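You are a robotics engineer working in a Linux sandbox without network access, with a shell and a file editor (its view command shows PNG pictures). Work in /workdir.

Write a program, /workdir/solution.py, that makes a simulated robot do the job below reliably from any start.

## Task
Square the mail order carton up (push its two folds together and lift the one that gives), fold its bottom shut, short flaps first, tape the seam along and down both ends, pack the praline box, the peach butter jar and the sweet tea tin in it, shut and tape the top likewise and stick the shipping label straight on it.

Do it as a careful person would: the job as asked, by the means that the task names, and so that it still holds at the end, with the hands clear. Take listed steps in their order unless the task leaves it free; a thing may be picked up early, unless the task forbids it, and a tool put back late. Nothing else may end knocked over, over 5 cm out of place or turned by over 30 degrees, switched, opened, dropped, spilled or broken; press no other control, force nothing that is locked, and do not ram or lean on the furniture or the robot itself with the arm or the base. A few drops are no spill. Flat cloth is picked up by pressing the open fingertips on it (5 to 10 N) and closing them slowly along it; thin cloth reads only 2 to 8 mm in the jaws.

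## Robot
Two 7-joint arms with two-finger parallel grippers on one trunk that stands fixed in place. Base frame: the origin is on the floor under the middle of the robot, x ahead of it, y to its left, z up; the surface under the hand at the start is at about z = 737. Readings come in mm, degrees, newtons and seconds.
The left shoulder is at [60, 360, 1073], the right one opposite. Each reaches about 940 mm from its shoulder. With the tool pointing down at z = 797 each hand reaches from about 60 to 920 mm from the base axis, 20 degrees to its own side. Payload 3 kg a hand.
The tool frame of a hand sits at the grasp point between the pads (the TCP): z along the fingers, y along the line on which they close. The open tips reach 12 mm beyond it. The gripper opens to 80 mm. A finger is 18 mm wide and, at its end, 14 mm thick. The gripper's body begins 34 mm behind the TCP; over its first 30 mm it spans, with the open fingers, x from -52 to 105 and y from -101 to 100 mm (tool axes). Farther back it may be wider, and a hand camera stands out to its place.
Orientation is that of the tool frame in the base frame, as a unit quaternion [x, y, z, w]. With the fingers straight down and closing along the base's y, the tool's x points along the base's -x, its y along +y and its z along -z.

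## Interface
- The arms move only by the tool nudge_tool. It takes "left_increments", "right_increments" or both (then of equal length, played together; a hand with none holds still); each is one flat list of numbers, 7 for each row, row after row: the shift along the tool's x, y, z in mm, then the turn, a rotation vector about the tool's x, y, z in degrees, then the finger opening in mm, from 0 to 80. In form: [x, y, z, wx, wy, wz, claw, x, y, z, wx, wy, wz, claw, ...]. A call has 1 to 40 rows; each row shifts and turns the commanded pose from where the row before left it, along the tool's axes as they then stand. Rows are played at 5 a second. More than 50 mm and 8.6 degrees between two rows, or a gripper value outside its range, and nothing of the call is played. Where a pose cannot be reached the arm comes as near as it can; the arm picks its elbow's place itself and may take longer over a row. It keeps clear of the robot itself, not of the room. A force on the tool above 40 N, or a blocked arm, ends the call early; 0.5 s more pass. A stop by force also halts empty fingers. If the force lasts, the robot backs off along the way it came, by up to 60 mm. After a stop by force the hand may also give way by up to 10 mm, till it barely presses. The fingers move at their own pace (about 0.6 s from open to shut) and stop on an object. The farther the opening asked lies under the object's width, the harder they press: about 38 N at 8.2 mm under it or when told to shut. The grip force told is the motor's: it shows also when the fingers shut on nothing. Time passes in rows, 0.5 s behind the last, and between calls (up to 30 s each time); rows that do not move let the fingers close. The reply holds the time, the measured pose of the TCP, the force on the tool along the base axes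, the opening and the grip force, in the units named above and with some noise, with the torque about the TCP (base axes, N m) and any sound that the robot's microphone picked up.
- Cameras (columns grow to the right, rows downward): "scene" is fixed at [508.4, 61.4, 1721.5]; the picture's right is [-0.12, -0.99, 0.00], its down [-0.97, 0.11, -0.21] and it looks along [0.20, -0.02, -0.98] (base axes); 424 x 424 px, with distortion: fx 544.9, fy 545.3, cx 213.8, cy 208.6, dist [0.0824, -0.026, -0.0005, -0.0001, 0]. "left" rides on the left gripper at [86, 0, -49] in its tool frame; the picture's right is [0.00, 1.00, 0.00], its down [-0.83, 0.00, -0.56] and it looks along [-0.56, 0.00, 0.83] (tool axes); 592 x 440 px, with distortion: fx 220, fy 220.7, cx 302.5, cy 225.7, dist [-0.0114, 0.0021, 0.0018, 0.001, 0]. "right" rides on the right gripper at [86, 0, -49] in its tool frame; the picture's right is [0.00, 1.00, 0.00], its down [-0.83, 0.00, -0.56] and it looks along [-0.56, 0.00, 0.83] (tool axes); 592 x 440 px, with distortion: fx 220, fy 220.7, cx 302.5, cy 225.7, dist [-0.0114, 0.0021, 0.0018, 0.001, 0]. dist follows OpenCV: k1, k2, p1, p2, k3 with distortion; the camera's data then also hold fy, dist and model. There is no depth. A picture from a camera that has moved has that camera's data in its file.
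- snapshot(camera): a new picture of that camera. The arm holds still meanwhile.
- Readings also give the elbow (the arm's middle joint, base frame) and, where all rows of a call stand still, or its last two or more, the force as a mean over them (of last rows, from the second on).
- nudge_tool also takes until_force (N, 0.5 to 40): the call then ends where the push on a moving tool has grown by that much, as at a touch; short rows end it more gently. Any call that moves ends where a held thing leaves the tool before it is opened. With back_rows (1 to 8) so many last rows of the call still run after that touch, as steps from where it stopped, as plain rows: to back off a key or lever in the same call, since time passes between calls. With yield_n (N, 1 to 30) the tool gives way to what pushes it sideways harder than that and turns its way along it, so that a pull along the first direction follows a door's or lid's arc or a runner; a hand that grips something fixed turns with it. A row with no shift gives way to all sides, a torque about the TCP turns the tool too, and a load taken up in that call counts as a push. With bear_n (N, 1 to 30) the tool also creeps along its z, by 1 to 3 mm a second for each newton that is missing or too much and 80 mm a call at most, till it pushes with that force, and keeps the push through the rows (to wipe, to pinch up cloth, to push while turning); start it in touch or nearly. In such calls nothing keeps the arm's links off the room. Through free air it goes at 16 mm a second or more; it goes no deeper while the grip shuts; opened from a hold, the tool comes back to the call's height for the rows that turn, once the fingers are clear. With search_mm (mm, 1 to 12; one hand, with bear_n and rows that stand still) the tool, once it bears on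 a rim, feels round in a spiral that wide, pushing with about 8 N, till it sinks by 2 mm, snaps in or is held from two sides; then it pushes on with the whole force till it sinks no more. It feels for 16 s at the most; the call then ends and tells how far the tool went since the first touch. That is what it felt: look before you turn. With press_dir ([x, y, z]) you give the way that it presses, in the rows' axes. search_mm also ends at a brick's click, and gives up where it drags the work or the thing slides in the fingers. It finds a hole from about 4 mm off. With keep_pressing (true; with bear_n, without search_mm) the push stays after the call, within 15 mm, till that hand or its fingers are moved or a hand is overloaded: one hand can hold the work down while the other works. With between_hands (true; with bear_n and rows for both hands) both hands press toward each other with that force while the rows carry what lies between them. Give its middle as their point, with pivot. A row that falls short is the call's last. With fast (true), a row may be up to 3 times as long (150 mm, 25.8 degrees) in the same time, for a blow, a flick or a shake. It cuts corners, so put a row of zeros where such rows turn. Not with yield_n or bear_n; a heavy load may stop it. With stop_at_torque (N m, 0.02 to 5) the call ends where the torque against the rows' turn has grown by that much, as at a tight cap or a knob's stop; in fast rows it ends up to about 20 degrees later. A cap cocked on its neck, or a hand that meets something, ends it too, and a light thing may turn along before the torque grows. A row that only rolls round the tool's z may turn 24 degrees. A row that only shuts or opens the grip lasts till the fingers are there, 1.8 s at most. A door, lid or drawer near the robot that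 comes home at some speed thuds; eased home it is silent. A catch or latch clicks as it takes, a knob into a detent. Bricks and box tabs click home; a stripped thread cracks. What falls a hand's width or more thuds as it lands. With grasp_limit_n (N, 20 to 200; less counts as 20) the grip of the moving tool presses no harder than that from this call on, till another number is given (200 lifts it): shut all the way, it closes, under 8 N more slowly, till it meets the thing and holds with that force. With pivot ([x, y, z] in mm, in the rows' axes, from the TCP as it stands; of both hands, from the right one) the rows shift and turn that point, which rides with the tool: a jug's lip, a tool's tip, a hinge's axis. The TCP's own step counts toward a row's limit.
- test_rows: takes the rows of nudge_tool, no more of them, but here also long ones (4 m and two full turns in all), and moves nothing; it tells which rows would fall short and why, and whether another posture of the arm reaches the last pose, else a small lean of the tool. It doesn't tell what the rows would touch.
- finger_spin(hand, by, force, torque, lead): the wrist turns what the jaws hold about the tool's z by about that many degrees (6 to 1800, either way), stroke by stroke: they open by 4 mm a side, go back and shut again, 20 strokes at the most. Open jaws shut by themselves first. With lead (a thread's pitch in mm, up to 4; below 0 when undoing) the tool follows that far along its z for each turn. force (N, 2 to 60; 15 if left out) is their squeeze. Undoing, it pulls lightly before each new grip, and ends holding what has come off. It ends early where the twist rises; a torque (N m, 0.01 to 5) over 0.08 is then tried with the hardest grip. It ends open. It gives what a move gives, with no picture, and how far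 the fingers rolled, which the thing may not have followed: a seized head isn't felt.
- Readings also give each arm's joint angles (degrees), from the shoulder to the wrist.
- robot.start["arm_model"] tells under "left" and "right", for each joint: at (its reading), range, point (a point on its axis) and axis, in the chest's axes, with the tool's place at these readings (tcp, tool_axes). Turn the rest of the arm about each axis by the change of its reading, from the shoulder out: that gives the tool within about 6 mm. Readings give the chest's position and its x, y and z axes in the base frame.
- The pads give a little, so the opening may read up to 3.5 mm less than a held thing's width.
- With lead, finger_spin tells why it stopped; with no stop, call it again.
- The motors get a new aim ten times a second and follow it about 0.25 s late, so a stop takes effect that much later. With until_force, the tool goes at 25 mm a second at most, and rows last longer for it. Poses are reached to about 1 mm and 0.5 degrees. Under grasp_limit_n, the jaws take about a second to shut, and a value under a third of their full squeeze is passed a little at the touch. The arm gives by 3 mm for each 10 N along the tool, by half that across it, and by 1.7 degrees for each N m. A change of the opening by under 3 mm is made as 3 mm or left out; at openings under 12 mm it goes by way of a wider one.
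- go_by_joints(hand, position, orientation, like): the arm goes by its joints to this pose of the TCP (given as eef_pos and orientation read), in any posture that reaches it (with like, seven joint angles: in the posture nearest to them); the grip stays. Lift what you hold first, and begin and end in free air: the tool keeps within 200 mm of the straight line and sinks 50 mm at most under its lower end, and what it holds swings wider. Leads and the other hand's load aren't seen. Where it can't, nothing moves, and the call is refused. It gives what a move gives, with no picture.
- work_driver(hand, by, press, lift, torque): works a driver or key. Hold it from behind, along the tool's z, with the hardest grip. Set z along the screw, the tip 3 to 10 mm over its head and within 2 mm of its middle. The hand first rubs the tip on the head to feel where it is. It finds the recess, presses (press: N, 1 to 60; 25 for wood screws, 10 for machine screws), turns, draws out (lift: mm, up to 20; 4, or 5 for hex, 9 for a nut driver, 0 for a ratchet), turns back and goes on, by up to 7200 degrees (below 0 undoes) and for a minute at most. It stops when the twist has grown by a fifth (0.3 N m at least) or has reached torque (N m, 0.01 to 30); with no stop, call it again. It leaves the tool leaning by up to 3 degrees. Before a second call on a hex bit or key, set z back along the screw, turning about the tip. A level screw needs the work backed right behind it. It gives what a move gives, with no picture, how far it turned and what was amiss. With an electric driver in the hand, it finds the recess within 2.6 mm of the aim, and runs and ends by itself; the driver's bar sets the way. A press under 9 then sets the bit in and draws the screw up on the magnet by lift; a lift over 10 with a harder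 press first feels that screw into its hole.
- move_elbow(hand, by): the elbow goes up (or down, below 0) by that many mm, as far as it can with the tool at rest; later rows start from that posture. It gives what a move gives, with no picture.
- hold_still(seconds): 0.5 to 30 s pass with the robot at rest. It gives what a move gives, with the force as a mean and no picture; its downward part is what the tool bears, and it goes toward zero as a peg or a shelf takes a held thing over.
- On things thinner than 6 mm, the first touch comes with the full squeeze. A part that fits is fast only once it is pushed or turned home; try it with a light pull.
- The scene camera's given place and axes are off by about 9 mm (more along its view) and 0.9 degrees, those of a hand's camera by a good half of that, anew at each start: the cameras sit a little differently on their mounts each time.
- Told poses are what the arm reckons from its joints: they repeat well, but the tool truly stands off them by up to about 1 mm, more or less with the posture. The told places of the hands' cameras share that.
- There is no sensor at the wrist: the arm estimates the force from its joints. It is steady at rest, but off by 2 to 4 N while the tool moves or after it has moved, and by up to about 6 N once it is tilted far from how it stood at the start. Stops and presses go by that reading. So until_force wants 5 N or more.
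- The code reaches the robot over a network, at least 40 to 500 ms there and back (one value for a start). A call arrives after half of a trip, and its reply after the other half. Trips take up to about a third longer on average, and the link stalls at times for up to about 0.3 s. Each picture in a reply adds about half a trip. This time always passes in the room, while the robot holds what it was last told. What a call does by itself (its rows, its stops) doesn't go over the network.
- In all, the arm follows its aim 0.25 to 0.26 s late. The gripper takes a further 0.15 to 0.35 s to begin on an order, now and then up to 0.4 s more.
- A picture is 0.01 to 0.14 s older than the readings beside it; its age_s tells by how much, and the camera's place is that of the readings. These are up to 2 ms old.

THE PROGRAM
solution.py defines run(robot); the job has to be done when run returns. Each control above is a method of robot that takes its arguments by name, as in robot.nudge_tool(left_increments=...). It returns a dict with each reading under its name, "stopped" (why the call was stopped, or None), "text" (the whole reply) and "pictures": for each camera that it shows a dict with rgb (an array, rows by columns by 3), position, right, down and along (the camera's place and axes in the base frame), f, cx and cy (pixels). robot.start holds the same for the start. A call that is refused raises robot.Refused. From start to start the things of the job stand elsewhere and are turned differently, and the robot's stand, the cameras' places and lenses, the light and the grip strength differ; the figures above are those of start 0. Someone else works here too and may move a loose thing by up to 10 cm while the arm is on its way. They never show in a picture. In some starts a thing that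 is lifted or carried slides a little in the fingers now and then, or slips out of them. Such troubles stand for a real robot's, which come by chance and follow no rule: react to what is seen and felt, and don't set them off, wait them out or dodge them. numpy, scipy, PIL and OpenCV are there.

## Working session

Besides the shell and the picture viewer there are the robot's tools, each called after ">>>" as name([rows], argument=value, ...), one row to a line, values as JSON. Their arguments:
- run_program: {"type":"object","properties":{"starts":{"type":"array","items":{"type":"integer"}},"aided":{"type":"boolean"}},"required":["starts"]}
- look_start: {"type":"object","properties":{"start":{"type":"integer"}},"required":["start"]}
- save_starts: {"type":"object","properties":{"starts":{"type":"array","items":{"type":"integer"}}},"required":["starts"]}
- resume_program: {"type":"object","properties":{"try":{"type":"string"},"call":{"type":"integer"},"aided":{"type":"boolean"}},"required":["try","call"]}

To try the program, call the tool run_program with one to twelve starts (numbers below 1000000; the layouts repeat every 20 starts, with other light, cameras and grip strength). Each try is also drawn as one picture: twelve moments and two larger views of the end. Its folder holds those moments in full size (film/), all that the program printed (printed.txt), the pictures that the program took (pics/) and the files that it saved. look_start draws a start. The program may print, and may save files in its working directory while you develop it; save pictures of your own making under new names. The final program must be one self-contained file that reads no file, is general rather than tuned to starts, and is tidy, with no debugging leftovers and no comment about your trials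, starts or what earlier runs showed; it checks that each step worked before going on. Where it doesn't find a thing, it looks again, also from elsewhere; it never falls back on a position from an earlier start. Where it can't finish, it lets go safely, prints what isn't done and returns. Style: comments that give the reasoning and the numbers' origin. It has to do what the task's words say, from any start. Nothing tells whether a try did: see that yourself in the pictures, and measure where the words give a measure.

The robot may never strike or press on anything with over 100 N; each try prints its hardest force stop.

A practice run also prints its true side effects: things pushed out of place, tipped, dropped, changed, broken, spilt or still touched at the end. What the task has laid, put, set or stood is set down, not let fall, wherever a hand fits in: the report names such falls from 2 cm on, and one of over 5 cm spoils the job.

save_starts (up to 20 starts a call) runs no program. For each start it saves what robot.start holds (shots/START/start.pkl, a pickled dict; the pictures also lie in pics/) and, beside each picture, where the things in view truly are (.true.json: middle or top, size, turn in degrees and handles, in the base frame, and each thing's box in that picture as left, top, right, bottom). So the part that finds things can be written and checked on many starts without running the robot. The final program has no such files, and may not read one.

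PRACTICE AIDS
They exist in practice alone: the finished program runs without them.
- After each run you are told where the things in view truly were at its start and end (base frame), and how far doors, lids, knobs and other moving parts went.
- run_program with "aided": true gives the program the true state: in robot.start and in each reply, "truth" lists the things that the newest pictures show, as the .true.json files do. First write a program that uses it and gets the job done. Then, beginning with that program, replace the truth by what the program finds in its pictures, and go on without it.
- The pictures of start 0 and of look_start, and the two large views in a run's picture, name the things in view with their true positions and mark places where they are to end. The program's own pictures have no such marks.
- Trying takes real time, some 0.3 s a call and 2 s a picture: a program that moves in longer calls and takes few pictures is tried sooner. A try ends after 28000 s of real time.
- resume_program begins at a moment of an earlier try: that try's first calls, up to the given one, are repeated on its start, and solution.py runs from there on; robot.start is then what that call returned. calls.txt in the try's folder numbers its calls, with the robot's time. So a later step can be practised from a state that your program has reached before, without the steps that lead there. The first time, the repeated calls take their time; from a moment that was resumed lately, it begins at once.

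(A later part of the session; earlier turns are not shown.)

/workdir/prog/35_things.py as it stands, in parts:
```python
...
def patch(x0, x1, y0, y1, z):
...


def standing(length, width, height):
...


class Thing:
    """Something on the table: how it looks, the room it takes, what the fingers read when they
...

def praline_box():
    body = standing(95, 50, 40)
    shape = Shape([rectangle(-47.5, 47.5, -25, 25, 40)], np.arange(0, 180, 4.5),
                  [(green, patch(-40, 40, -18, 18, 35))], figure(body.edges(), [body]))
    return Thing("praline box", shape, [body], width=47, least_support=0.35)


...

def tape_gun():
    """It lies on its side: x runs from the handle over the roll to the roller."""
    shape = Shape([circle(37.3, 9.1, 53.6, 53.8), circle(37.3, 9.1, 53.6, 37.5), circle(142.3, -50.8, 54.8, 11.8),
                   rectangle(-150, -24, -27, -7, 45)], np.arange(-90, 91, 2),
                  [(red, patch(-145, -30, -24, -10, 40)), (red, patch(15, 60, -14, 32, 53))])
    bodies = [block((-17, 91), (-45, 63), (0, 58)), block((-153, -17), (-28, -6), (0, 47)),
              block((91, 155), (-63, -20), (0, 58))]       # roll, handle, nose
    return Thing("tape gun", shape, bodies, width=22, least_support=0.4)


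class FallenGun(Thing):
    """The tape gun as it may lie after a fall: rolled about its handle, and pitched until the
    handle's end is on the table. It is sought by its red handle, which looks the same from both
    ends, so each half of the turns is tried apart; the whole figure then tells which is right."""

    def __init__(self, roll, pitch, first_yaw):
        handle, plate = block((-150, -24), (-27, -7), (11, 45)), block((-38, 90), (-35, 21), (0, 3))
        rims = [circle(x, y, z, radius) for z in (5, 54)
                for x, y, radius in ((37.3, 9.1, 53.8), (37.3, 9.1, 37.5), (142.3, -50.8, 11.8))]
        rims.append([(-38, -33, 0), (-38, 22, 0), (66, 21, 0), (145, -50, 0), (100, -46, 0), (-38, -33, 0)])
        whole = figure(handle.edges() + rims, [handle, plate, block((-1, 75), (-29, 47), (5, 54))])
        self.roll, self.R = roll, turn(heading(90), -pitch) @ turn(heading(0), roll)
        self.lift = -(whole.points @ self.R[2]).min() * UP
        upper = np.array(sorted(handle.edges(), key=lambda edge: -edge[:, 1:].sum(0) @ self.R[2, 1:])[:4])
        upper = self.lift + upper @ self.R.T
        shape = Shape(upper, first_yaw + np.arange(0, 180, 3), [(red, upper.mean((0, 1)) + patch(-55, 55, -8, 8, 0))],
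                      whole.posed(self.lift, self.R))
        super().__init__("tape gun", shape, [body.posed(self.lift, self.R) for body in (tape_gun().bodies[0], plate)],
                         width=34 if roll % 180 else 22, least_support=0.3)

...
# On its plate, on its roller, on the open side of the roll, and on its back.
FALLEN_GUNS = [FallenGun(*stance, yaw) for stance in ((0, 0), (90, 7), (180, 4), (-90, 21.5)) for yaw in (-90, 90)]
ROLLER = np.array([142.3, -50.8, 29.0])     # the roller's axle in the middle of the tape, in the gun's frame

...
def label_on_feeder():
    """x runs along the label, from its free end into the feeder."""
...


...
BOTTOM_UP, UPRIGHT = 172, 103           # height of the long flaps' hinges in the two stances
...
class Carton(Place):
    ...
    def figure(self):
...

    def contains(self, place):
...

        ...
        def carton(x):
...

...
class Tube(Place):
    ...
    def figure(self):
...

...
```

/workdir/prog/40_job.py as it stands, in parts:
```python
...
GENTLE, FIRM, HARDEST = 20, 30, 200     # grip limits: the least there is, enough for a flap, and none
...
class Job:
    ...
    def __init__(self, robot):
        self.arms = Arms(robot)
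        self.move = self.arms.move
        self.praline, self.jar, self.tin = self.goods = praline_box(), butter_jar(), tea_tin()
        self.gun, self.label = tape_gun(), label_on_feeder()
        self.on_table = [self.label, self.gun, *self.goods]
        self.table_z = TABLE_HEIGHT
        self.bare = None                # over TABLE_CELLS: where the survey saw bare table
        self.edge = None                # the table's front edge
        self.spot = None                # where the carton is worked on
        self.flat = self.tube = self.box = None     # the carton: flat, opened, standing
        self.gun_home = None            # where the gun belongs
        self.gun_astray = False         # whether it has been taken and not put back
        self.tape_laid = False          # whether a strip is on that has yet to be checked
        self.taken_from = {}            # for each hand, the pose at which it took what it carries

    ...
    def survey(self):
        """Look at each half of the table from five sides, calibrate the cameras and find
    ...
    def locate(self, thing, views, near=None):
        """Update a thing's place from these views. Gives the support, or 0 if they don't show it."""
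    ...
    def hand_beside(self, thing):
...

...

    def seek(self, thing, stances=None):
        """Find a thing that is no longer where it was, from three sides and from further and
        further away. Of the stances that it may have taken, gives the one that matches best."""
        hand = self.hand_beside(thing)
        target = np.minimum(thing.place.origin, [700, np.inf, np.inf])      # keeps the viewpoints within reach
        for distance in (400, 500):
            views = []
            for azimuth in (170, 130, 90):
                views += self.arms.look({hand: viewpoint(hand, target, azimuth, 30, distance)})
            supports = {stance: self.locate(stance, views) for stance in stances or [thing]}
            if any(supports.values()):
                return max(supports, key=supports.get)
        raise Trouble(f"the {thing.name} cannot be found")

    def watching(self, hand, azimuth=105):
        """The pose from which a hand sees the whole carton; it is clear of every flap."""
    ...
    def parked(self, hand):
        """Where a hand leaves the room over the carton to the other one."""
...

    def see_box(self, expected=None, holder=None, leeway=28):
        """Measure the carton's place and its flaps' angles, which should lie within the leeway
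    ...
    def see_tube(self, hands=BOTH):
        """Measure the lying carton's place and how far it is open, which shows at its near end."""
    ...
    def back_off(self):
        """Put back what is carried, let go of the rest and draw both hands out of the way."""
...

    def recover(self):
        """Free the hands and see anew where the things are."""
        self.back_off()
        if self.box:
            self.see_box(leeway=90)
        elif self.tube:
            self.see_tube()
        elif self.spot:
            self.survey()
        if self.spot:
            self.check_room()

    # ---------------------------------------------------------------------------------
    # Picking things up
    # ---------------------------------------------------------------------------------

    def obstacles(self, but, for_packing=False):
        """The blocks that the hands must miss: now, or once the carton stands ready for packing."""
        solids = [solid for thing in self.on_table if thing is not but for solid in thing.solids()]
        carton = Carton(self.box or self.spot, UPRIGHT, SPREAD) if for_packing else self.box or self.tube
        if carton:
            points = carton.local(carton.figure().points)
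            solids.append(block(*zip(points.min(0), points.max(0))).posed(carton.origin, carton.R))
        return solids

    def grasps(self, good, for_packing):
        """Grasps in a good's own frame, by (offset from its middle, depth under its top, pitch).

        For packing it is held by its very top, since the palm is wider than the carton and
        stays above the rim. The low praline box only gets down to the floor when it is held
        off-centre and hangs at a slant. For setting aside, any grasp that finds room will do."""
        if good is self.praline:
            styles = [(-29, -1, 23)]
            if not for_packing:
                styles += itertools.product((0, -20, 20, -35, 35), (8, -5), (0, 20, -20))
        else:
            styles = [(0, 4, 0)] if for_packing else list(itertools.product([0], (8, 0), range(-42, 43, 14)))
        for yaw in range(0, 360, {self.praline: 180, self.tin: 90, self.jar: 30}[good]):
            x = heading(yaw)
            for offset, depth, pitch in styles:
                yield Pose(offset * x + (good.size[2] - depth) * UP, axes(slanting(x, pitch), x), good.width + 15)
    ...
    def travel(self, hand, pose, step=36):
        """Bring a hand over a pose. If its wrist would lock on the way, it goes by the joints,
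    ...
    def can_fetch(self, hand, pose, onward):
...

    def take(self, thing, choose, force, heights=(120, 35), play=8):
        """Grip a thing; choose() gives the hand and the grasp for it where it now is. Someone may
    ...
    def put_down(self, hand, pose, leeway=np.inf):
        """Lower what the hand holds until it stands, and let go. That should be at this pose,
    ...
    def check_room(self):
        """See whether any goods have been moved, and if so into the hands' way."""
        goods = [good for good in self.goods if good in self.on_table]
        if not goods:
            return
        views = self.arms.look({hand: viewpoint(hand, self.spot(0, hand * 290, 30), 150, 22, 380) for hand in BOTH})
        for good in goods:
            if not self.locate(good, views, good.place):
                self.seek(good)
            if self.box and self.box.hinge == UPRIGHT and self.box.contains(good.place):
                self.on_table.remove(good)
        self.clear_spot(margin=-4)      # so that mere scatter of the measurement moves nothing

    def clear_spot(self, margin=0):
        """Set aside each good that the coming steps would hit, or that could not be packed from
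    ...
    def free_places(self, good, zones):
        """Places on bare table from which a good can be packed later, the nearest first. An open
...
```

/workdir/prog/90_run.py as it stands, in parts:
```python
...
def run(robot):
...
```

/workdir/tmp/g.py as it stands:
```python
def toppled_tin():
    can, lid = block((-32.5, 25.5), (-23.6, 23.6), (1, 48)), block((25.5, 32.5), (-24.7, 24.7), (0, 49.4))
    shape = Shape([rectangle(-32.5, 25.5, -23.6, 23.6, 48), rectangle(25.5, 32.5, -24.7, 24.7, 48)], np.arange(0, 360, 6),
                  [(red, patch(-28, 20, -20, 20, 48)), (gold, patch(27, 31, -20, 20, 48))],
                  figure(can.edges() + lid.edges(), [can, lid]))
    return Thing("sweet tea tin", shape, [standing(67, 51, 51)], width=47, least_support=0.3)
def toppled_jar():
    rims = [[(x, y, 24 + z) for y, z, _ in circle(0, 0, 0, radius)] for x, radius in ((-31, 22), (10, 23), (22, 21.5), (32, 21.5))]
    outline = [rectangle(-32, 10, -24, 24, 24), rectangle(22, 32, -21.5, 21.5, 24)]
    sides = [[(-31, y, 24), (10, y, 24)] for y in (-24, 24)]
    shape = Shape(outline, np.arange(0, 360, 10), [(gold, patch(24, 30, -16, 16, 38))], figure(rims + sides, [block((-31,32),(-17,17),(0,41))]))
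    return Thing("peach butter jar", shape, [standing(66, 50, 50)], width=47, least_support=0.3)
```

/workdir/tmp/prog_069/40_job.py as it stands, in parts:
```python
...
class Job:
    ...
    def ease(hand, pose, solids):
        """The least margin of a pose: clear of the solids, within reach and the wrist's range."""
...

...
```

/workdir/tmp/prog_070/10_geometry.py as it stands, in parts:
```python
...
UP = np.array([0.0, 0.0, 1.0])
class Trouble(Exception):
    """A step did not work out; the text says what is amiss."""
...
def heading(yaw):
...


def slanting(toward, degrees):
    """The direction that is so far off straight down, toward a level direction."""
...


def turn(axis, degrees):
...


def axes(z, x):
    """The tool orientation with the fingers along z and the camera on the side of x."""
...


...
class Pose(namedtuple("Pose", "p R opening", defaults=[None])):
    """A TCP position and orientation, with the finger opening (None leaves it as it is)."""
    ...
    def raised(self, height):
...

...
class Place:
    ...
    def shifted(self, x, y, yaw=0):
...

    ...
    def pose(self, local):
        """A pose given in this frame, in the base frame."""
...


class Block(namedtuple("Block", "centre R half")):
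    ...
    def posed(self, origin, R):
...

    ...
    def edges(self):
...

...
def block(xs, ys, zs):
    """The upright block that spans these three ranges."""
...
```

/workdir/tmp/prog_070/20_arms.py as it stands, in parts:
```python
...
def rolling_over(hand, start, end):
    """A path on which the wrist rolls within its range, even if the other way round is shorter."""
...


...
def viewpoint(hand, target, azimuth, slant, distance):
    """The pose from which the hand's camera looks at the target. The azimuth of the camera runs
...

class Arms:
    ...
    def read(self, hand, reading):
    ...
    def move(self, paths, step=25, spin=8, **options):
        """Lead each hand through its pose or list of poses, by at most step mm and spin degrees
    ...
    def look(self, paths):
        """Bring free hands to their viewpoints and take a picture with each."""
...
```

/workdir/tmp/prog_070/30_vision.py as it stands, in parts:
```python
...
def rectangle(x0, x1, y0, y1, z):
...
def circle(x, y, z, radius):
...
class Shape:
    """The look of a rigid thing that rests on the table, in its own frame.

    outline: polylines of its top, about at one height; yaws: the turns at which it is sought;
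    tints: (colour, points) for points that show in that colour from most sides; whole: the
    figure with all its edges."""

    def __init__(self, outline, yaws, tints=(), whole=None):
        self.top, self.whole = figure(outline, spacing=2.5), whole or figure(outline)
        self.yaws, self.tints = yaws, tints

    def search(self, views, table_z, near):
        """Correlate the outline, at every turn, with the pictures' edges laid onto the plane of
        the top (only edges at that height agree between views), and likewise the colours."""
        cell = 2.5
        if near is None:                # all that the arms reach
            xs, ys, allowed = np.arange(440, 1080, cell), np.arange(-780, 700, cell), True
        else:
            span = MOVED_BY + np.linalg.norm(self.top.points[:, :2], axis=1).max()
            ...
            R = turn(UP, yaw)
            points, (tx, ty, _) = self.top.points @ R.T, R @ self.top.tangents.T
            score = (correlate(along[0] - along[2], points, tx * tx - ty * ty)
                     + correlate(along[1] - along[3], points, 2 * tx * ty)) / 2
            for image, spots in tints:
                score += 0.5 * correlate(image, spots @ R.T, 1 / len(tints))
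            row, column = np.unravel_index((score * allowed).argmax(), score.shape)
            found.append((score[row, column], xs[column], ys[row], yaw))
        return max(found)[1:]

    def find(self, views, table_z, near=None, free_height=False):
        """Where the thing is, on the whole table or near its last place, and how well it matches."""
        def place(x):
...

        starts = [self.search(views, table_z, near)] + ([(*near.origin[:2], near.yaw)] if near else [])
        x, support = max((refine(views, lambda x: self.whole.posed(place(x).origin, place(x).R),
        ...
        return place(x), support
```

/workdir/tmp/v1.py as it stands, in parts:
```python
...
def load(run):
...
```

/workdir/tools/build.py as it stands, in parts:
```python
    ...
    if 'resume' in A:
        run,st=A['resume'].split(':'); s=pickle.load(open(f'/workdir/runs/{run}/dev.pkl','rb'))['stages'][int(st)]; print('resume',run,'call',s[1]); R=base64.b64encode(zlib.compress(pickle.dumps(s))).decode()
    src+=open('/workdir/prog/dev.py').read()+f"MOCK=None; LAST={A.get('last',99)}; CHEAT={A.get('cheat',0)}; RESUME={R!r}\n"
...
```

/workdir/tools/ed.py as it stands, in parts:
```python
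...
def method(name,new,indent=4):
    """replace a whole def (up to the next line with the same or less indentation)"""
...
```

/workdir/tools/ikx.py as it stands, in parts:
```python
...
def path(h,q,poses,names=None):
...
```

View /workdir/tmp/a.png

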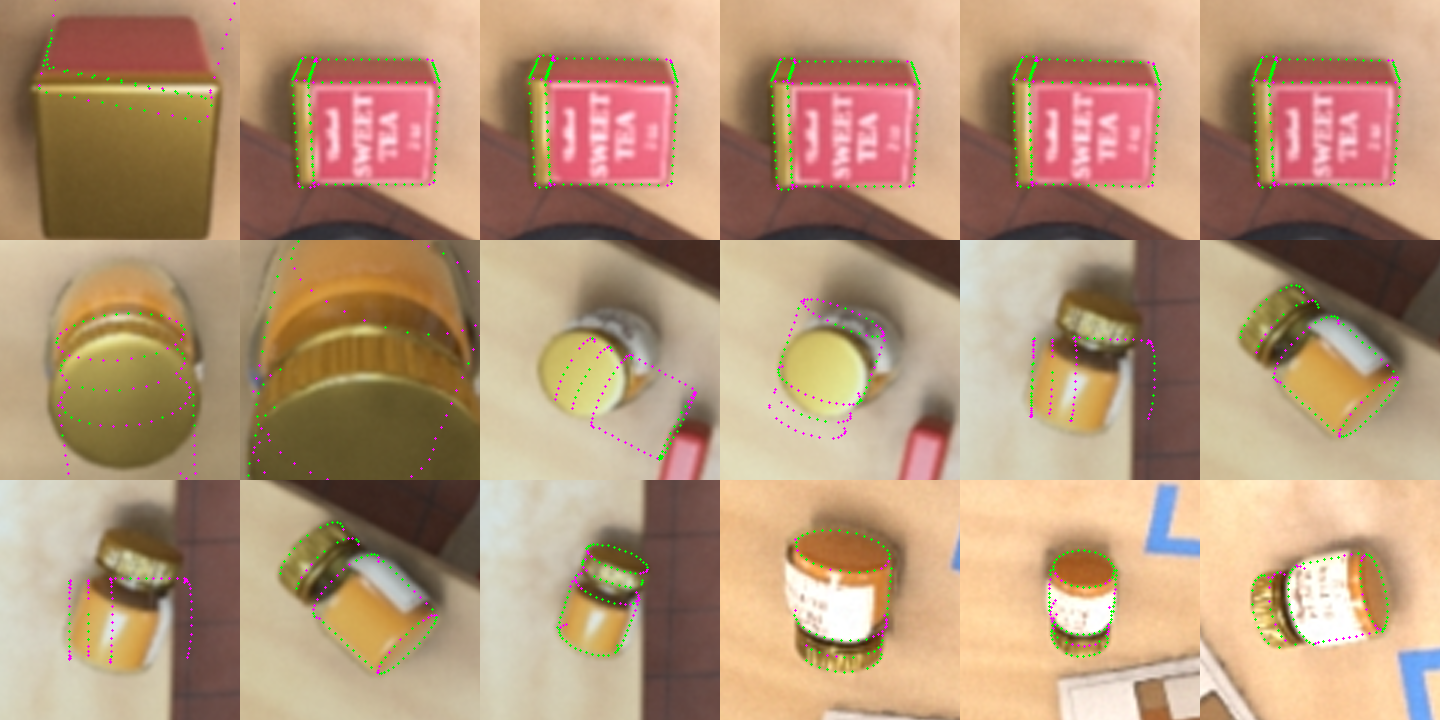

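```bash
cd /workdir && export OMP_NUM_THREADS=1 && cat > tmp/e.py <<'E'
import sys; sys.path.insert(0,'tools'); from ed import *
sub('''    figure with all its edges."""

    def __init__(self, outline, yaws, tints=(), whole=None):
        self.top, self.whole = figure(outline, spacing=2.5), whole or figure(outline)
        self.yaws, self.tints = yaws, tints
''','''    figure with all its edges. If the top looks alike at several turns, the yaws are split into
    sectors, and the whole figure decides between the best matches of each."""

    def __init__(self, outline, yaws, tints=(), whole=None, sectors=1):
        self.top, self.whole = figure(outline, spacing=2.5), whole or figure(outline)
        self.yaws, self.tints, self.sectors = yaws, tints, sectors
''')
sub('''        return max(found)[1:]
''','''        return [sector[sector[:, 0].argmax(), 1:] for sector in np.array_split(found, self.sectors)]
''')
sub("starts = [self.search(views, table_z, near)] + (","starts = self.search(views, table_z, near) + (")
sub('''def praline_box():
    body = standing(95, 50, 40)
    shape = Shape([rectangle(-47.5, 47.5, -25, 25, 40)], np.arange(0, 180, 4.5),
                  [(green, patch(-40, 40, -18, 18, 35))], figure(body.edges(), [body]))
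    return Thing("praline box", shape, [body], width=47, least_support=0.35)
''','''def praline_box(width=50, height=40):
    body = standing(95, width, height)
    shape = Shape([rectangle(-47.5, 47.5, -width / 2, width / 2, height)], np.arange(0, 180, 4.5),
                  [(green, patch(-40, 40, -18, 18, height - 5))], figure(body.edges(), [body]))
    return Thing("praline box", shape, [body], width=width - 3, least_support=0.35)
''')
sub('''def tape_gun():''','''def toppled_tin():
    """On its side, with the lid toward x."""
    can, lid = block((-32.5, 25.5), (-23.6, 23.6), (1, 48)), block((25.5, 32.5), (-24.7, 24.7), (0, 49.4))
    shape = Shape([rectangle(-32.5, 25.5, -23.6, 23.6, 48), rectangle(25.5, 32.5, -24.7, 24.7, 48)],
                  np.arange(0, 360, 6), [(red, patch(-28, 20, -20, 20, 48)), (gold, patch(27, 31, -20, 20, 48))],
                  figure(can.edges() + lid.edges(), [can, lid]))
    return Thing("sweet tea tin", shape, [standing(67, 51, 51)], width=47, least_support=0.35)


def toppled_jar():
    """On its side, with the lid toward x. The rims are those of its foot, shoulder and lid."""
    rims = [[(x, y, 24 + z) for y, z, _ in circle(0, 0, 0, radius)]
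            for x, radius in ((-31, 22), (10, 23), (22, 21.5), (32, 21.5))]
    whole = figure(rims + [[(-31, y, 24), (10, y, 24)] for y in (-24, 24)], [block((-31, 32), (-17, 17), (0, 41))])
    shape = Shape([rectangle(-32, 10, -24, 24, 24), rectangle(22, 32, -21.5, 21.5, 24)], np.arange(0, 360, 10),
                  [(gold, patch(24, 30, -16, 16, 38))], whole, sectors=12)
    return Thing("peach butter jar", shape, [standing(66, 50, 50)], width=45, least_support=0.28)


def tape_gun():''')
sub('''    handle's end is on the table. It is sought by its red handle, which looks the same from both
    ends, so each half of the turns is tried apart; the whole figure then tells which is right."""

    def __init__(self, roll, pitch, first_yaw):''','''    handle's end is on the table. It is sought by the upper face of its red handle."""

    def __init__(self, roll, pitch):''')
sub('''        shape = Shape(upper, first_yaw + np.arange(0, 180, 3), [(red, upper.mean((0, 1)) + patch(-55, 55, -8, 8, 0))],
                      whole.posed(self.lift, self.R))''','''        shape = Shape(upper, np.arange(0, 360, 3), [(red, upper.mean((0, 1)) + patch(-55, 55, -8, 8, 0))],
                      whole.posed(self.lift, self.R), sectors=4)''')
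sub("FALLEN_GUNS = [FallenGun(*stance, yaw) for stance in ((0, 0), (90, 7), (180, 4), (-90, 21.5)) for yaw in (-90, 90)]\n","FALLEN_GUNS = FallenGun(0, 0), FallenGun(90, 7), FallenGun(180, 4), FallenGun(-90, 21.5)\n")
sub('''        self.gun, self.label = tape_gun(), label_on_feeder()
''','''        self.toppled = {self.praline: praline_box(40, 50), self.jar: toppled_jar(), self.tin: toppled_tin()}
        self.gun, self.label = tape_gun(), label_on_feeder()
''')
method('seek','''    def seek(self, thing, stances=None):
        """Find a thing that is no longer where it was: from three sides, then from further away,
        then from over the carton. Of the stances that it may have taken, gives the best match."""
        hand = self.hand_beside(thing)
        last_seen = np.minimum(thing.place.origin, [700, np.inf, np.inf])       # keeps the viewpoints within reach
        for target, slant, distance in ((last_seen, 30, 400), (last_seen, 30, 500), (self.spot.origin, 18, 400)):
            views = []
            for azimuth in (170, 130, 90):
                views += self.arms.look({hand: viewpoint(hand, target, azimuth, slant, distance)})
            supports = {stance: self.locate(stance, views) for stance in stances or [thing]}
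            if any(supports.values()):
                return max(supports, key=supports.get)
            self.travel(-hand, self.parked(-hand))
        raise Trouble(f"the {thing.name} cannot be found")
''')
method('recover','''    def recover(self):
        """Free the hands and see anew where the things are."""
        self.back_off()
        if not self.spot:
            return
        if self.box:
            self.see_box(leeway=90)
        elif self.tube:
            self.see_tube()
        for good in self.goods:
            if good in self.on_table:
                self.recover_good(good)
        if not self.tube:
            self.survey()
        self.clear_spot(margin=-4)

    def recover_good(self, good):
        """Find a good that may have fallen: into the carton, onto its foot or onto its side."""
        for _ in range(3):
            hand = self.hand_beside(good)
            found = self.seek(good, [good, self.toppled[good]])
            good.place = found.place
            self.travel(hand, self.parked(hand))
            if self.box and self.box.hinge == UPRIGHT and self.box.contains(good.place):
                self.on_table.remove(good)
            elif good is self.praline:      # too long to be gripped by its ends, it is packed as it lies
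                good.shape, good.width, found.shape, found.width = found.shape, found.width, good.shape, good.width
            elif found is not good:
                self.stand_up(good)
                continue
            return
        raise Trouble(f"the {good.name} does not stay upright")

    def stand_up(self, good):
        """Grip the lying jar or tin 14 mm from its top, with the hand slanting over that end, and
        swing the hand through a quarter turn, so that it slants the other way."""
        lying, hand, end = self.toppled[good], self.hand_beside(good), None
        table = block((0, 900), (-1500, 1500), (-40, 0)).posed(self.edge.origin, self.edge.R)
        solids, places = self.obstacles(good) + [table], list(itertools.islice(self.free_places(good, []), 0, 120, 20))

        def choose():
            nonlocal end
            for slant, camera in itertools.product((45, 60, 30), (180, 0)):
                grasp = Pose(np.array([19, 0, 25]), axes(slanting(heading(180), slant), heading(camera)), 68)
                start, upright = lying.place.pose(grasp), Pose(52 * UP, turn(heading(90), -90) @ grasp.R, 0)
                feasible = ease(hand, start, solids) > 2 and self.can_fetch(hand, start, [start.raised(-15)])
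                for place, spun in itertools.product(places if feasible else (), (0, 90, -90, 180)):
                    good.place = place.shifted(0, 0, spun)
                    end = good.place.pose(upright)
                    if ease(hand, end, solids) > 2 and self.can_fetch(hand, start, swing(start) + [end.raised(-15)]):
                        return hand, grasp
            raise Trouble(f"the {good.name} cannot be stood up where it lies")

        def swing(start):
            return rolling_over(hand, start.raised(130), end.raised(130))

        self.take(lying, choose, GENTLE, heights=[120], play=15)
        self.move({hand: swing(self.arms.aim[hand])}, 20, 6)
        self.put_down(hand, end)
        self.travel(hand, self.parked(hand))
''')
sub('''            if not self.locate(good, views, good.place):
                self.seek(good)
            if self.box and self.box.hinge == UPRIGHT and self.box.contains(good.place):
                self.on_table.remove(good)
''','''            if not self.locate(good, views, good.place):
                self.seek(good)
''')
E
python tmp/e.py; grep -n "self.tube = \|self.box = " prog/40_job.py; grep -n "def contains" -A4 prog/35_things.py; cat > tmp/pre2.py <<'E'
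def PRE(job): job.recover()
E
python - <<'E'
import pickle
S=pickle.load(open('/workdir/runs/072_start212/dev.pkl','rb'))['stages']; print({k:v[:2] for k,v in S.items()})
s=open('/workdir/tools/build.py').read()
s=s.replace("print('resume'","s=(s[0]+(s[0]>8 and int(run[:3])<=80),*s[1:]); print('resume'")
open('/workdir/tools/build.py','w').write(s)
E
python tools/build.py resume=072_start212:112 extra=tmp/pre2.py last=13
```

```text
38:        self.flat = self.tube = self.box = None     # the carton: flat, opened, standing
134:                self.box = box
146:                self.tube = tube
526:        self.tube = Tube(goal, 24)
528:            self.tube = None
574:            self.tube = Tube(tube, 86)
600:        self.box = Carton(spot, BOTTOM_UP)
1021:        self.box = Carton(box, UPRIGHT)
1107:            self.box = Carton(Place(box.origin - shift * self.edge.ey, box.yaw), UPRIGHT, SHUT)
260:    def contains(self, place):
261-        return all(abs(self.local(place.origin)[:2]) < [HALF_LENGTH, HALF_WIDTH])
262-
263-    def flap(self, which, aside=0):
264-        """A flap, to be worked so far aside of its middle (along the carton's x or y)."""
{0: (0, 0), 1: (1, 20), 2: (2, 80), 3: (3, 103), 4: (4, 122), 5: (5, 132), 6: (6, 137), 7: (7, 158), 8: (8, 183), 9: (9, 257), 10: (10, 279), 11: (11, 283), 12: (12, 304), 112: (12, 362)}
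resume 072_start212 call 362
```

```bash
cd /workdir && export OMP_NUM_THREADS=1 && cat > tmp/e.py <<'E'
import sys; sys.path.insert(0,'tools'); from ed import *
method('seek','''    def seek(self, thing, fallen=()):
        """Find a thing that is no longer where it was, from three sides and from further and
        further away. If it may have fallen, it is also sought from over the carton, and that one
        of its fallen stances is given which matches best."""
        hand = self.hand_beside(thing)
        last_seen = np.minimum(thing.place.origin, [700, np.inf, np.inf])       # keeps the viewpoints within reach
        rounds = [(last_seen, 30, 400), (last_seen, 30, 500)]
        if fallen:
            self.travel(-hand, self.parked(-hand))
            rounds.append((self.spot.origin, 18, 400))
        for target, slant, distance in rounds:
            views = []
            for azimuth in (170, 130, 90):
                views += self.arms.look({hand: viewpoint(hand, target, azimuth, slant, distance)})
            supports = {stance: self.locate(stance, views) for stance in fallen or [thing]}
            if any(supports.values()):
                return max(supports, key=supports.get)
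        raise Trouble(f"the {thing.name} cannot be found")
''')
E
python tmp/e.py; python tools/build.py resume=072_start212:112 extra=tmp/pre2.py last=13
```

```text
resume 072_start212 call 362
```

>>> resume_program(try="072_start212", call=362, aided=true)

```text
start 212: the program ran to its end; ended at 765 s after 25 calls; force stops 0; side effects: none; picture: runs/081_start212/film.png
truly, at the start (base frame, mm): mail order carton middle [716.0, -35.0, 733.0], turned -86.0 degrees; praline box middle [690.0, 268.0, 751.0], turned 178.0 degrees; mail order carton inside top [671.0, -38.0, 805.0], turned -86.0 degrees; peach butter jar middle [651.0, -360.0, 764.0], turned -76.0 degrees; sweet tea tin middle [652.0, 172.0, 765.0], turned -172.0 degrees; shipping label middle [812.0, 177.0, 806.0], turned -86.0 degrees; mail order carton back bottom flap middle [638.0, -180.0, 742.0], turned to 0.0 degrees (shut 90.0, open 0.0); mail order carton back wall middle [725.0, -174.0, 742.0], turned to 178.0 degrees (shut 90.0, open 0.0); mail order carton front bottom flap middle [629.0, -40.0, 733.0], turned to 0.0 degrees (shut 90.0, open 0.0); mail order carton left bottom flap middle [631.0, -10.0, 739.0], turned to 0.0 degrees (shut 90.0, open 0.0); mail order carton back top flap middle [811.0, -169.0, 742.0], turned to 0.0 degrees (shut 90.0, open 0.0); mail order carton left wall middle [714.0, -5.0, 739.0], turned to 2.0 degrees (shut 90.0, open 0.0); mail order carton front top flap middle [802.0, -29.0, 733.0], turned to 0.0 degrees (shut 90.0, open 0.0); mail order carton left top flap middle [796.0, 1.0, 739.0], turned to 0.0 degrees (shut 90.0, open 0.0); red tape gun middle [794.0, -417.0, 760.0], turned 14.0 degrees; label feeder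 middle [843.0, 179.0, 769.0], turned -86.0 degrees
truly, at the end (base frame, mm): mail order carton middle [660.0, -101.0, 784.0], turned -176.0 degrees; praline box middle [684.0, -30.0, 758.0], turned 3.0 degrees; mail order carton inside top [656.0, -29.0, 739.0], turned -176.0 degrees; peach butter jar middle [601.0, -66.0, 772.0], turned 106.0 degrees; sweet tea tin middle [573.0, 303.0, 757.0], turned -148.0 degrees; shipping label middle [812.0, 177.0, 806.0], turned -86.0 degrees; mail order carton back top flap middle [649.0, 75.0, 850.0], turned to -64.8 degrees (shut 90.0, open 0.0); mail order carton front top flap middle [662.0, -133.0, 849.0], turned to -65.3 degrees (shut 90.0, open 0.0); mail order carton right top flap middle [525.0, -37.0, 852.0], turned to -53.9 degrees (shut 90.0, open 0.0); mail order carton back wall middle [651.0, 43.0, 784.0], turned to 90.4 degrees (shut 90.0, open 0.0); mail order carton right wall middle [554.0, -35.0, 784.0], turned to 89.6 degrees (shut 90.0, open 0.0); mail order carton left top flap middle [756.0, -23.0, 866.0], turned to 1.2 degrees (shut 90.0, open 0.0); mail order carton back bottom flap middle [653.0, 7.0, 733.0], turned to 90.1 degrees (shut 90.0, open 0.0); mail order carton front bottom flap middle [658.0, -65.0, 733.0], turned to 90.1 degrees (shut 90.0, open 0.0); mail order carton right bottom flap middle [589.0, -33.0, 737.0], turned to 89.8 degrees (shut 90.0, open 0.0); mail order carton left wall middle [757.0, -23.0, 784.0], turned to 89.6 degrees (shut 90.0, open 0.0)
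truly, parts that move: mail order carton back bottom flap turns from 90 (shut) to 0 (open) degrees: 0 at the start, -2 to 90.3 on the way, 90.1 at the end; mail order carton back wall turns from 90 (shut) to 0 (open) degrees: 178 at the start, 45.5 to 178 on the way, 90.4 at the end; mail order carton front bottom flap turns from 90 (shut) to 0 (open) degrees: 0 at the start, -1.5 to 90.3 on the way, 90.1 at the end; mail order carton left bottom flap turns from 90 (shut) to 0 (open) degrees: 0 at the start, 0 to 99.9 on the way, 89.8 at the end; mail order carton back top flap turns from 90 (shut) to 0 (open) degrees: 0 at the start, -113.4 to 7.8 on the way, -64.8 at the end; mail order carton left wall turns from 90 (shut) to 0 (open) degrees: 2 at the start, 2 to 134.5 on the way, 89.6 at the end; mail order carton front top flap turns from 90 (shut) to 0 (open) degrees: 0 at the start, -114.3 to 2.2 on the way, -65.3 at the end; mail order carton left top flap turns from 90 (shut) to 0 (open) degrees: 0 at the start, -1 to 2.5 on the way, 1.2 at the end
```

```bash
cd /workdir && d=$(ls -d runs/*_start212 | tail -1); head -3 $d/log.txt | cut -c1-150; grep -vE "^#" $d/log.txt | cut -c1-130 | head -40
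```

```text
== STAGE 13 pack call 362
#363 back_off:1220 nu t732 l[0,0,0]F[0,-1,-2]w4 r[0,0,0]F[0,1,0]w80 w90 b[90 ? 90 90] t[1 ? -65 -65] in[656,-29,739] y-176 
#364 back_off:1220 nu t734 l[0,0,0]F[0,-1,-2]w18 r[0,0,0]F[0,1,0]w80 w90 b[90 ? 90 90] t[1 ? -65 -65] in[656,-29,739] y-176 
== STAGE 13 pack call 362
  FIT Carton [0, 1] [655.7, -29.0, 732.8] 3.6 s0.55 c90 [-56, 1, -67, -67] err[-0.2, -0.0] 0.4 w90 b[? 90 90 90] t[1 -54 -65 -65] 
  FIT tin [2, 3, 4] [573.4, 303.6, 732.8] 32.1 s0.37 err[-0.6, -0.3] -0.1 tilt89 0.8s
  FIT shape [2, 3, 4] [573.1, 302.7, 732.8] 122.0 s0.60  1.9s
== TROUBLE ValueError('min() iterable argument is empty') ['recover:1240', 'recover_good:1257', 'stand_up:1267', 'free_places:1466
== FAILED ValueError('min() iterable argument is empty') ['PRE:2434', 'g:2412', 'recover:1240', 'recover_good:1257', 'stand_up:126
```

```bash
cd /workdir && wc -l prog/*.py && grep -n "def \|^class " prog/*.py | head -250
```

```text
   180 prog/10_geometry.py
   220 prog/20_arms.py
   298 prog/30_vision.py
   355 prog/35_things.py
  1189 prog/40_job.py
    53 prog/90_run.py
   137 prog/dev.py
  2432 total
prog/10_geometry.py:42:class Trouble(Exception):
prog/10_geometry.py:46:class Unreachable(Trouble):
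prog/10_geometry.py:50:def cos(degrees):
prog/10_geometry.py:54:def sin(degrees):
prog/10_geometry.py:58:def unit(v):
prog/10_geometry.py:62:def wrap(angle, period=360):
prog/10_geometry.py:67:def heading(yaw):
prog/10_geometry.py:71:def slanting(toward, degrees):
prog/10_geometry.py:76:def turn(axis, degrees):
prog/10_geometry.py:80:def axes(z, x):
prog/10_geometry.py:87:def steps(start, end, most):
prog/10_geometry.py:92:class Pose(namedtuple("Pose", "p R opening", defaults=[None])):
prog/10_geometry.py:95:    def moved(self, shift):
prog/10_geometry.py:98:    def raised(self, height):
prog/10_geometry.py:101:    def backed(self, distance):
prog/10_geometry.py:104:    def opened(self, opening):
prog/10_geometry.py:107:    def turn_to(self, other):
prog/10_geometry.py:110:    def toward(self, other, fraction):
prog/10_geometry.py:116:class Place:
prog/10_geometry.py:119:    def __init__(self, origin, yaw):
prog/10_geometry.py:124:    def __call__(self, x, y, z):
prog/10_geometry.py:127:    def local(self, points):
prog/10_geometry.py:130:    def distance(self, other):
prog/10_geometry.py:133:    def shifted(self, x, y, yaw=0):
prog/10_geometry.py:136:    def toward(self, other, fraction):
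prog/10_geometry.py:140:    def pose(self, local):
prog/10_geometry.py:145:class Block(namedtuple("Block", "centre R half")):
prog/10_geometry.py:148:    def posed(self, origin, R):
prog/10_geometry.py:151:    def gap(self, points):
prog/10_geometry.py:156:    def hides(self, points, eye):
prog/10_geometry.py:162:    def edges(self):
prog/10_geometry.py:167:    def skin(self):
prog/10_geometry.py:173:def clearance(points, solids):
prog/10_geometry.py:177:def block(xs, ys, zs):
prog/20_arms.py:27:def finger_points(opening):
prog/20_arms.py:33:def hand_points(pose):
prog/20_arms.py:37:def reach_left(hand, pose):
prog/20_arms.py:44:def wrist_roll(hand, pose):
prog/20_arms.py:51:def ease(hand, pose, solids):
prog/20_arms.py:58:def rolling_over(hand, start, end):
prog/20_arms.py:65:def tip_at(point, R, opening=0, edge=0):
prog/20_arms.py:71:def leaning(place, hand, lean, pitch=0, camera=1):
prog/20_arms.py:78:def viewpoint(hand, target, azimuth, slant, distance):
prog/20_arms.py:86:class Arms:
prog/20_arms.py:89:    def __init__(self, robot):
prog/20_arms.py:96:    def read(self, hand, reading):
prog/20_arms.py:99:    def pose(self, hand):
prog/20_arms.py:103:    def lag(self, hand):
prog/20_arms.py:108:    def call(self, control, **arguments):
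prog/20_arms.py:119:    def resync(self, hands=BOTH):
prog/20_arms.py:123:    def waypoints(self, paths, step, spin):
prog/20_arms.py:136:    def rows(self, ways):
prog/20_arms.py:142:    def move(self, paths, step=25, spin=8, **options):
prog/20_arms.py:167:    def reaches(self, hand, path):
prog/20_arms.py:171:    def grip(self, hand, force, least, most):
prog/20_arms.py:178:    def release(self, hand, opening):
prog/20_arms.py:182:    def press(self, hand, touching, depth):
prog/20_arms.py:187:    def wait(self, seconds):
prog/20_arms.py:190:    def settle(self, hands):
prog/20_arms.py:195:    def go_by_joints(self, hand, pose, posture):
prog/20_arms.py:201:    def set_posture(self, hand, posture):
prog/20_arms.py:209:    def picture(self, hand):
prog/20_arms.py:213:    def look(self, paths):
prog/30_vision.py:10:def hull_corners(xs, ys, zs):
prog/30_vision.py:14:class View:
prog/30_vision.py:17:    def __init__(self, picture, hand, tool, mount):
prog/30_vision.py:27:    def set_mount(self, mount):
prog/30_vision.py:32:    def pixels(self, points):
prog/30_vision.py:43:    def prepare(self):
prog/30_vision.py:69:    def sample(self, image, points):
prog/30_vision.py:74:    def sample_pixels(image, uv):
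prog/30_vision.py:78:    def support(self, points, tangents, narrow=False):
prog/30_vision.py:85:    def sees(self, points, blocks=()):
prog/30_vision.py:92:    def tint(self, colour):
prog/30_vision.py:99:def green(h, s, v):
prog/30_vision.py:103:def red(h, s, v):
prog/30_vision.py:107:def gold(h, s, v):
prog/30_vision.py:111:def grey(h, s, v):
prog/30_vision.py:115:def wood(h, s, v):
prog/30_vision.py:119:def table_grid(xs, ys, z):
prog/30_vision.py:124:def landmarks(view, table_z):
prog/30_vision.py:140:def ray_miss(a, b, rays_a, rays_b):
prog/30_vision.py:149:def calibrate(views, table_z):
prog/30_vision.py:167:    def misses(x):
prog/30_vision.py:181:class Figure(namedtuple("Figure", "points tangents blocks")):
prog/30_vision.py:184:    def posed(self, origin, R):
prog/30_vision.py:188:def figure(lines, blocks=(), spacing=4):
prog/30_vision.py:199:def joined(parts):
prog/30_vision.py:204:def rectangle(x0, x1, y0, y1, z):
prog/30_vision.py:208:def circle(x, y, z, radius):
prog/30_vision.py:212:def refine(views, model, start, stride):
prog/30_vision.py:221:        def cost(parameters):
prog/30_vision.py:231:class Shape:
prog/30_vision.py:239:    def __init__(self, outline, yaws, tints=(), whole=None, sectors=1):
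prog/30_vision.py:243:    def search(self, views, table_z, near):
prog/30_vision.py:254:        def mean_over_views(z, read):
prog/30_vision.py:264:        def tinted(colour, z):
prog/30_vision.py:267:        def correlate(image, points, weights):
prog/30_vision.py:289:    def find(self, views, table_z, near=None, free_height=False):
prog/30_vision.py:291:        def place(x):
prog/35_things.py:7:def patch(x0, x1, y0, y1, z):
prog/35_things.py:11:def standing(length, width, height):
prog/35_things.py:15:class Thing:
prog/35_things.py:19:    def __init__(self, name, shape, bodies, width, least_support):
prog/35_things.py:25:    def solids(self, place=None):
prog/35_things.py:29:    def gap(self, solids, place=None):
prog/35_things.py:34:def praline_box(width=50, height=40):
prog/35_things.py:41:def tea_tin():
prog/35_things.py:49:def butter_jar():
prog/35_things.py:54:def toppled_tin():
prog/35_things.py:63:def toppled_jar():
prog/35_things.py:73:def tape_gun():
prog/35_things.py:83:class FallenGun(Thing):
prog/35_things.py:87:    def __init__(self, roll, pitch):
prog/35_things.py:102:    def handlings(self):
prog/35_things.py:109:        def hand(point, pitch, lean, camera):
prog/35_things.py:134:def roller_offset(view, middle, across):
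prog/35_things.py:149:def label_on_feeder():
prog/35_things.py:191:def board(half_width, height, hinged):
prog/35_things.py:198:def carton_parts(hinge, corner, angles=None):
prog/35_things.py:215:class Flap:
prog/35_things.py:218:    def __init__(self, hinge, out):
prog/35_things.py:221:    def along(self, angle):
prog/35_things.py:224:    def face(self, angle):
prog/35_things.py:227:    def point(self, angle, radius, off=0):
prog/35_things.py:230:    def by_edge(self, angle):
prog/35_things.py:235:    def from_outside(self, angle, R):
prog/35_things.py:241:    def from_inside(self, angle, down, behind):
prog/35_things.py:249:class Carton(Place):
prog/35_things.py:252:    def __init__(self, place, hinge, angles=(0, 0, 0, 0), corner=90):
prog/35_things.py:257:    def figure(self):
prog/35_things.py:260:    def contains(self, place):
prog/35_things.py:263:    def flap(self, which, aside=0):
prog/35_things.py:270:    def tape_support(self, views):
prog/35_things.py:284:    def fitted(self, views, reach, leeway):
prog/35_things.py:296:        def votes(part, others):
prog/35_things.py:317:        def carton(x):
prog/35_things.py:324:class Tube(Place):
prog/35_things.py:328:    def __init__(self, place, angle):
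prog/35_things.py:332:    def figure(self):
prog/35_things.py:337:    def fitted(self, views):
prog/35_things.py:351:        def tube(x):
prog/40_job.py:16:def gun_at(place, x, z, dip):
prog/40_job.py:24:class Job:
prog/40_job.py:27:    def __init__(self, robot):
prog/40_job.py:48:    def survey(self):
prog/40_job.py:72:    def map_table(self, views):
prog/40_job.py:80:    def locate(self, thing, views, near=None):
prog/40_job.py:92:    def hand_beside(self, thing):
prog/40_job.py:95:    def see_again(self, thing, hand):
prog/40_job.py:100:    def seek(self, thing, fallen=()):
prog/40_job.py:119:    def watching(self, hand, azimuth=105):
prog/40_job.py:124:    def parked(self, hand):
prog/40_job.py:128:    def see_box(self, expected=None, holder=None, leeway=28):
prog/40_job.py:142:    def see_tube(self, hands=BOTH):
prog/40_job.py:158:    def back_off(self):
prog/40_job.py:176:    def recover(self):
prog/40_job.py:192:    def recover_good(self, good):
prog/40_job.py:209:    def stand_up(self, good):
prog/40_job.py:216:        def choose():
prog/40_job.py:229:        def swing(start):
prog/40_job.py:241:    def obstacles(self, but, for_packing=False):
prog/40_job.py:250:    def grasps(self, good, for_packing):
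prog/40_job.py:267:    def good_grasps(self, good, place, for_packing, margin=1.5):
prog/40_job.py:278:    def over(self, pose):
prog/40_job.py:282:    def travel(self, hand, pose, step=36):
prog/40_job.py:293:    def can_fetch(self, hand, pose, onward):
prog/40_job.py:297:    def take(self, thing, choose, force, heights=(120, 35), play=8):
prog/40_job.py:321:    def put_down(self, hand, pose, leeway=np.inf):
prog/40_job.py:333:    def pinch_flap(self, hand):
prog/40_job.py:341:    def make_room(self):
prog/40_job.py:352:        def drawback(spot):
prog/40_job.py:366:    def check_room(self):
prog/40_job.py:377:    def clear_spot(self, margin=0):
prog/40_job.py:398:    def on_bare_table(self, good, place):
prog/40_job.py:405:    def free_places(self, good, zones):
prog/40_job.py:417:    def pushes(self, good):
prog/40_job.py:439:    def push_free(self, good):
prog/40_job.py:453:    def set_aside(self, good, zones):
prog/40_job.py:459:        def choose():
prog/40_job.py:488:    def at_folds(poses, lean=5):
prog/40_job.py:501:    def open_carton(self):
prog/40_job.py:535:    def lift_fold(self, place):
prog/40_job.py:539:        def arc(angles):
prog/40_job.py:551:    def square_carton(self):
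prog/40_job.py:559:        def at_wall(angle, away=0):
prog/40_job.py:585:    def stand_carton_up(self):
prog/40_job.py:613:    def nearer_hand(self):
prog/40_job.py:617:    def crease_short_flap(self, hand, which, aside, orientation):
prog/40_job.py:621:        def pressing(angle):
prog/40_job.py:633:    def check_short_flap(self, which):
prog/40_job.py:637:    def check_folded(self):
prog/40_job.py:643:    def fold_short_bottom_flaps(self):
prog/40_job.py:654:    def on_long_flap(self, hand, which, angle):
prog/40_job.py:661:    def crease_long_flap(self, hand, which, start):
prog/40_job.py:667:    def cover_short_flaps(self, hand):
prog/40_job.py:674:        def pinching(angle, x=-94):
prog/40_job.py:677:        def on_short_flaps(y, height):
prog/40_job.py:698:    def fold_long_bottom_flaps(self):
prog/40_job.py:709:    def on_rim(self, x):
prog/40_job.py:714:    def spread_top(self):
prog/40_job.py:720:        def long_flaps(angles, lift=0):
prog/40_job.py:728:        def near_flap(angle):
prog/40_job.py:754:    def fold_near_top_flap(self):
prog/40_job.py:759:        def near_flap(angle):
prog/40_job.py:774:    def fold_short_top_flaps(self):
prog/40_job.py:783:    def fold_long_top_flaps(self):
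prog/40_job.py:788:        def long_flap(hand, angle):
prog/40_job.py:812:    def tape(self):
prog/40_job.py:821:    def hold_shut(self):
prog/40_job.py:840:    def take_gun(self):
prog/40_job.py:862:    def put_gun_back(self):
prog/40_job.py:869:    def retrieve_gun(self):
prog/40_job.py:885:    def bring_gun_home(self, gun):
prog/40_job.py:888:        def choose():
prog/40_job.py:909:    def roller_at(self, x, z, dip):
prog/40_job.py:913:    def touch_wall(self, side, z, dip):
prog/40_job.py:922:    def lay_tape(self):
prog/40_job.py:956:    def beside_seam(self):
prog/40_job.py:960:    def pin_beside_seam(self):
prog/40_job.py:969:    def check_tape(self):
prog/40_job.py:986:    def turn_over(self):
prog/40_job.py:995:        def hold(way, gap, step):
prog/40_job.py:1005:        def carry(way, step):
prog/40_job.py:1027:    def packing_pose(self, good, hand):
prog/40_job.py:1041:    def pack_good(self, good):
prog/40_job.py:1042:        def carrying(hand, grasp):
prog/40_job.py:1049:        def choose():
prog/40_job.py:1069:    def pack(self):
prog/40_job.py:1078:    def see_label(self):
prog/40_job.py:1089:    def peeling(self):
prog/40_job.py:1097:    def make_way_to_label(self):
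prog/40_job.py:1115:    def peel_label(self):
prog/40_job.py:1126:    def label_skew(self):
prog/40_job.py:1131:        def hanging(x):
prog/40_job.py:1145:    def stick_label(self):
prog/40_job.py:1155:        def laying(angle, skew=0):
prog/40_job.py:1161:        def dabbing(x):
prog/40_job.py:1179:    def check_label(self):
prog/90_run.py:30:def attempt(job, task, step):
prog/90_run.py:43:def run(robot):
prog/dev.py:6:def log(*a):
prog/dev.py:8:class Spy:
prog/dev.py:9:    def __init__(s,robot,n):
prog/dev.py:11:    def take(s,r):
prog/dev.py:13:    def state(s):
prog/dev.py:21:    def events(s,r,where):
prog/dev.py:35:    def __getattr__(s,name):
prog/dev.py:36:        def f(**k):
prog/dev.py:53:def run(robot):
```

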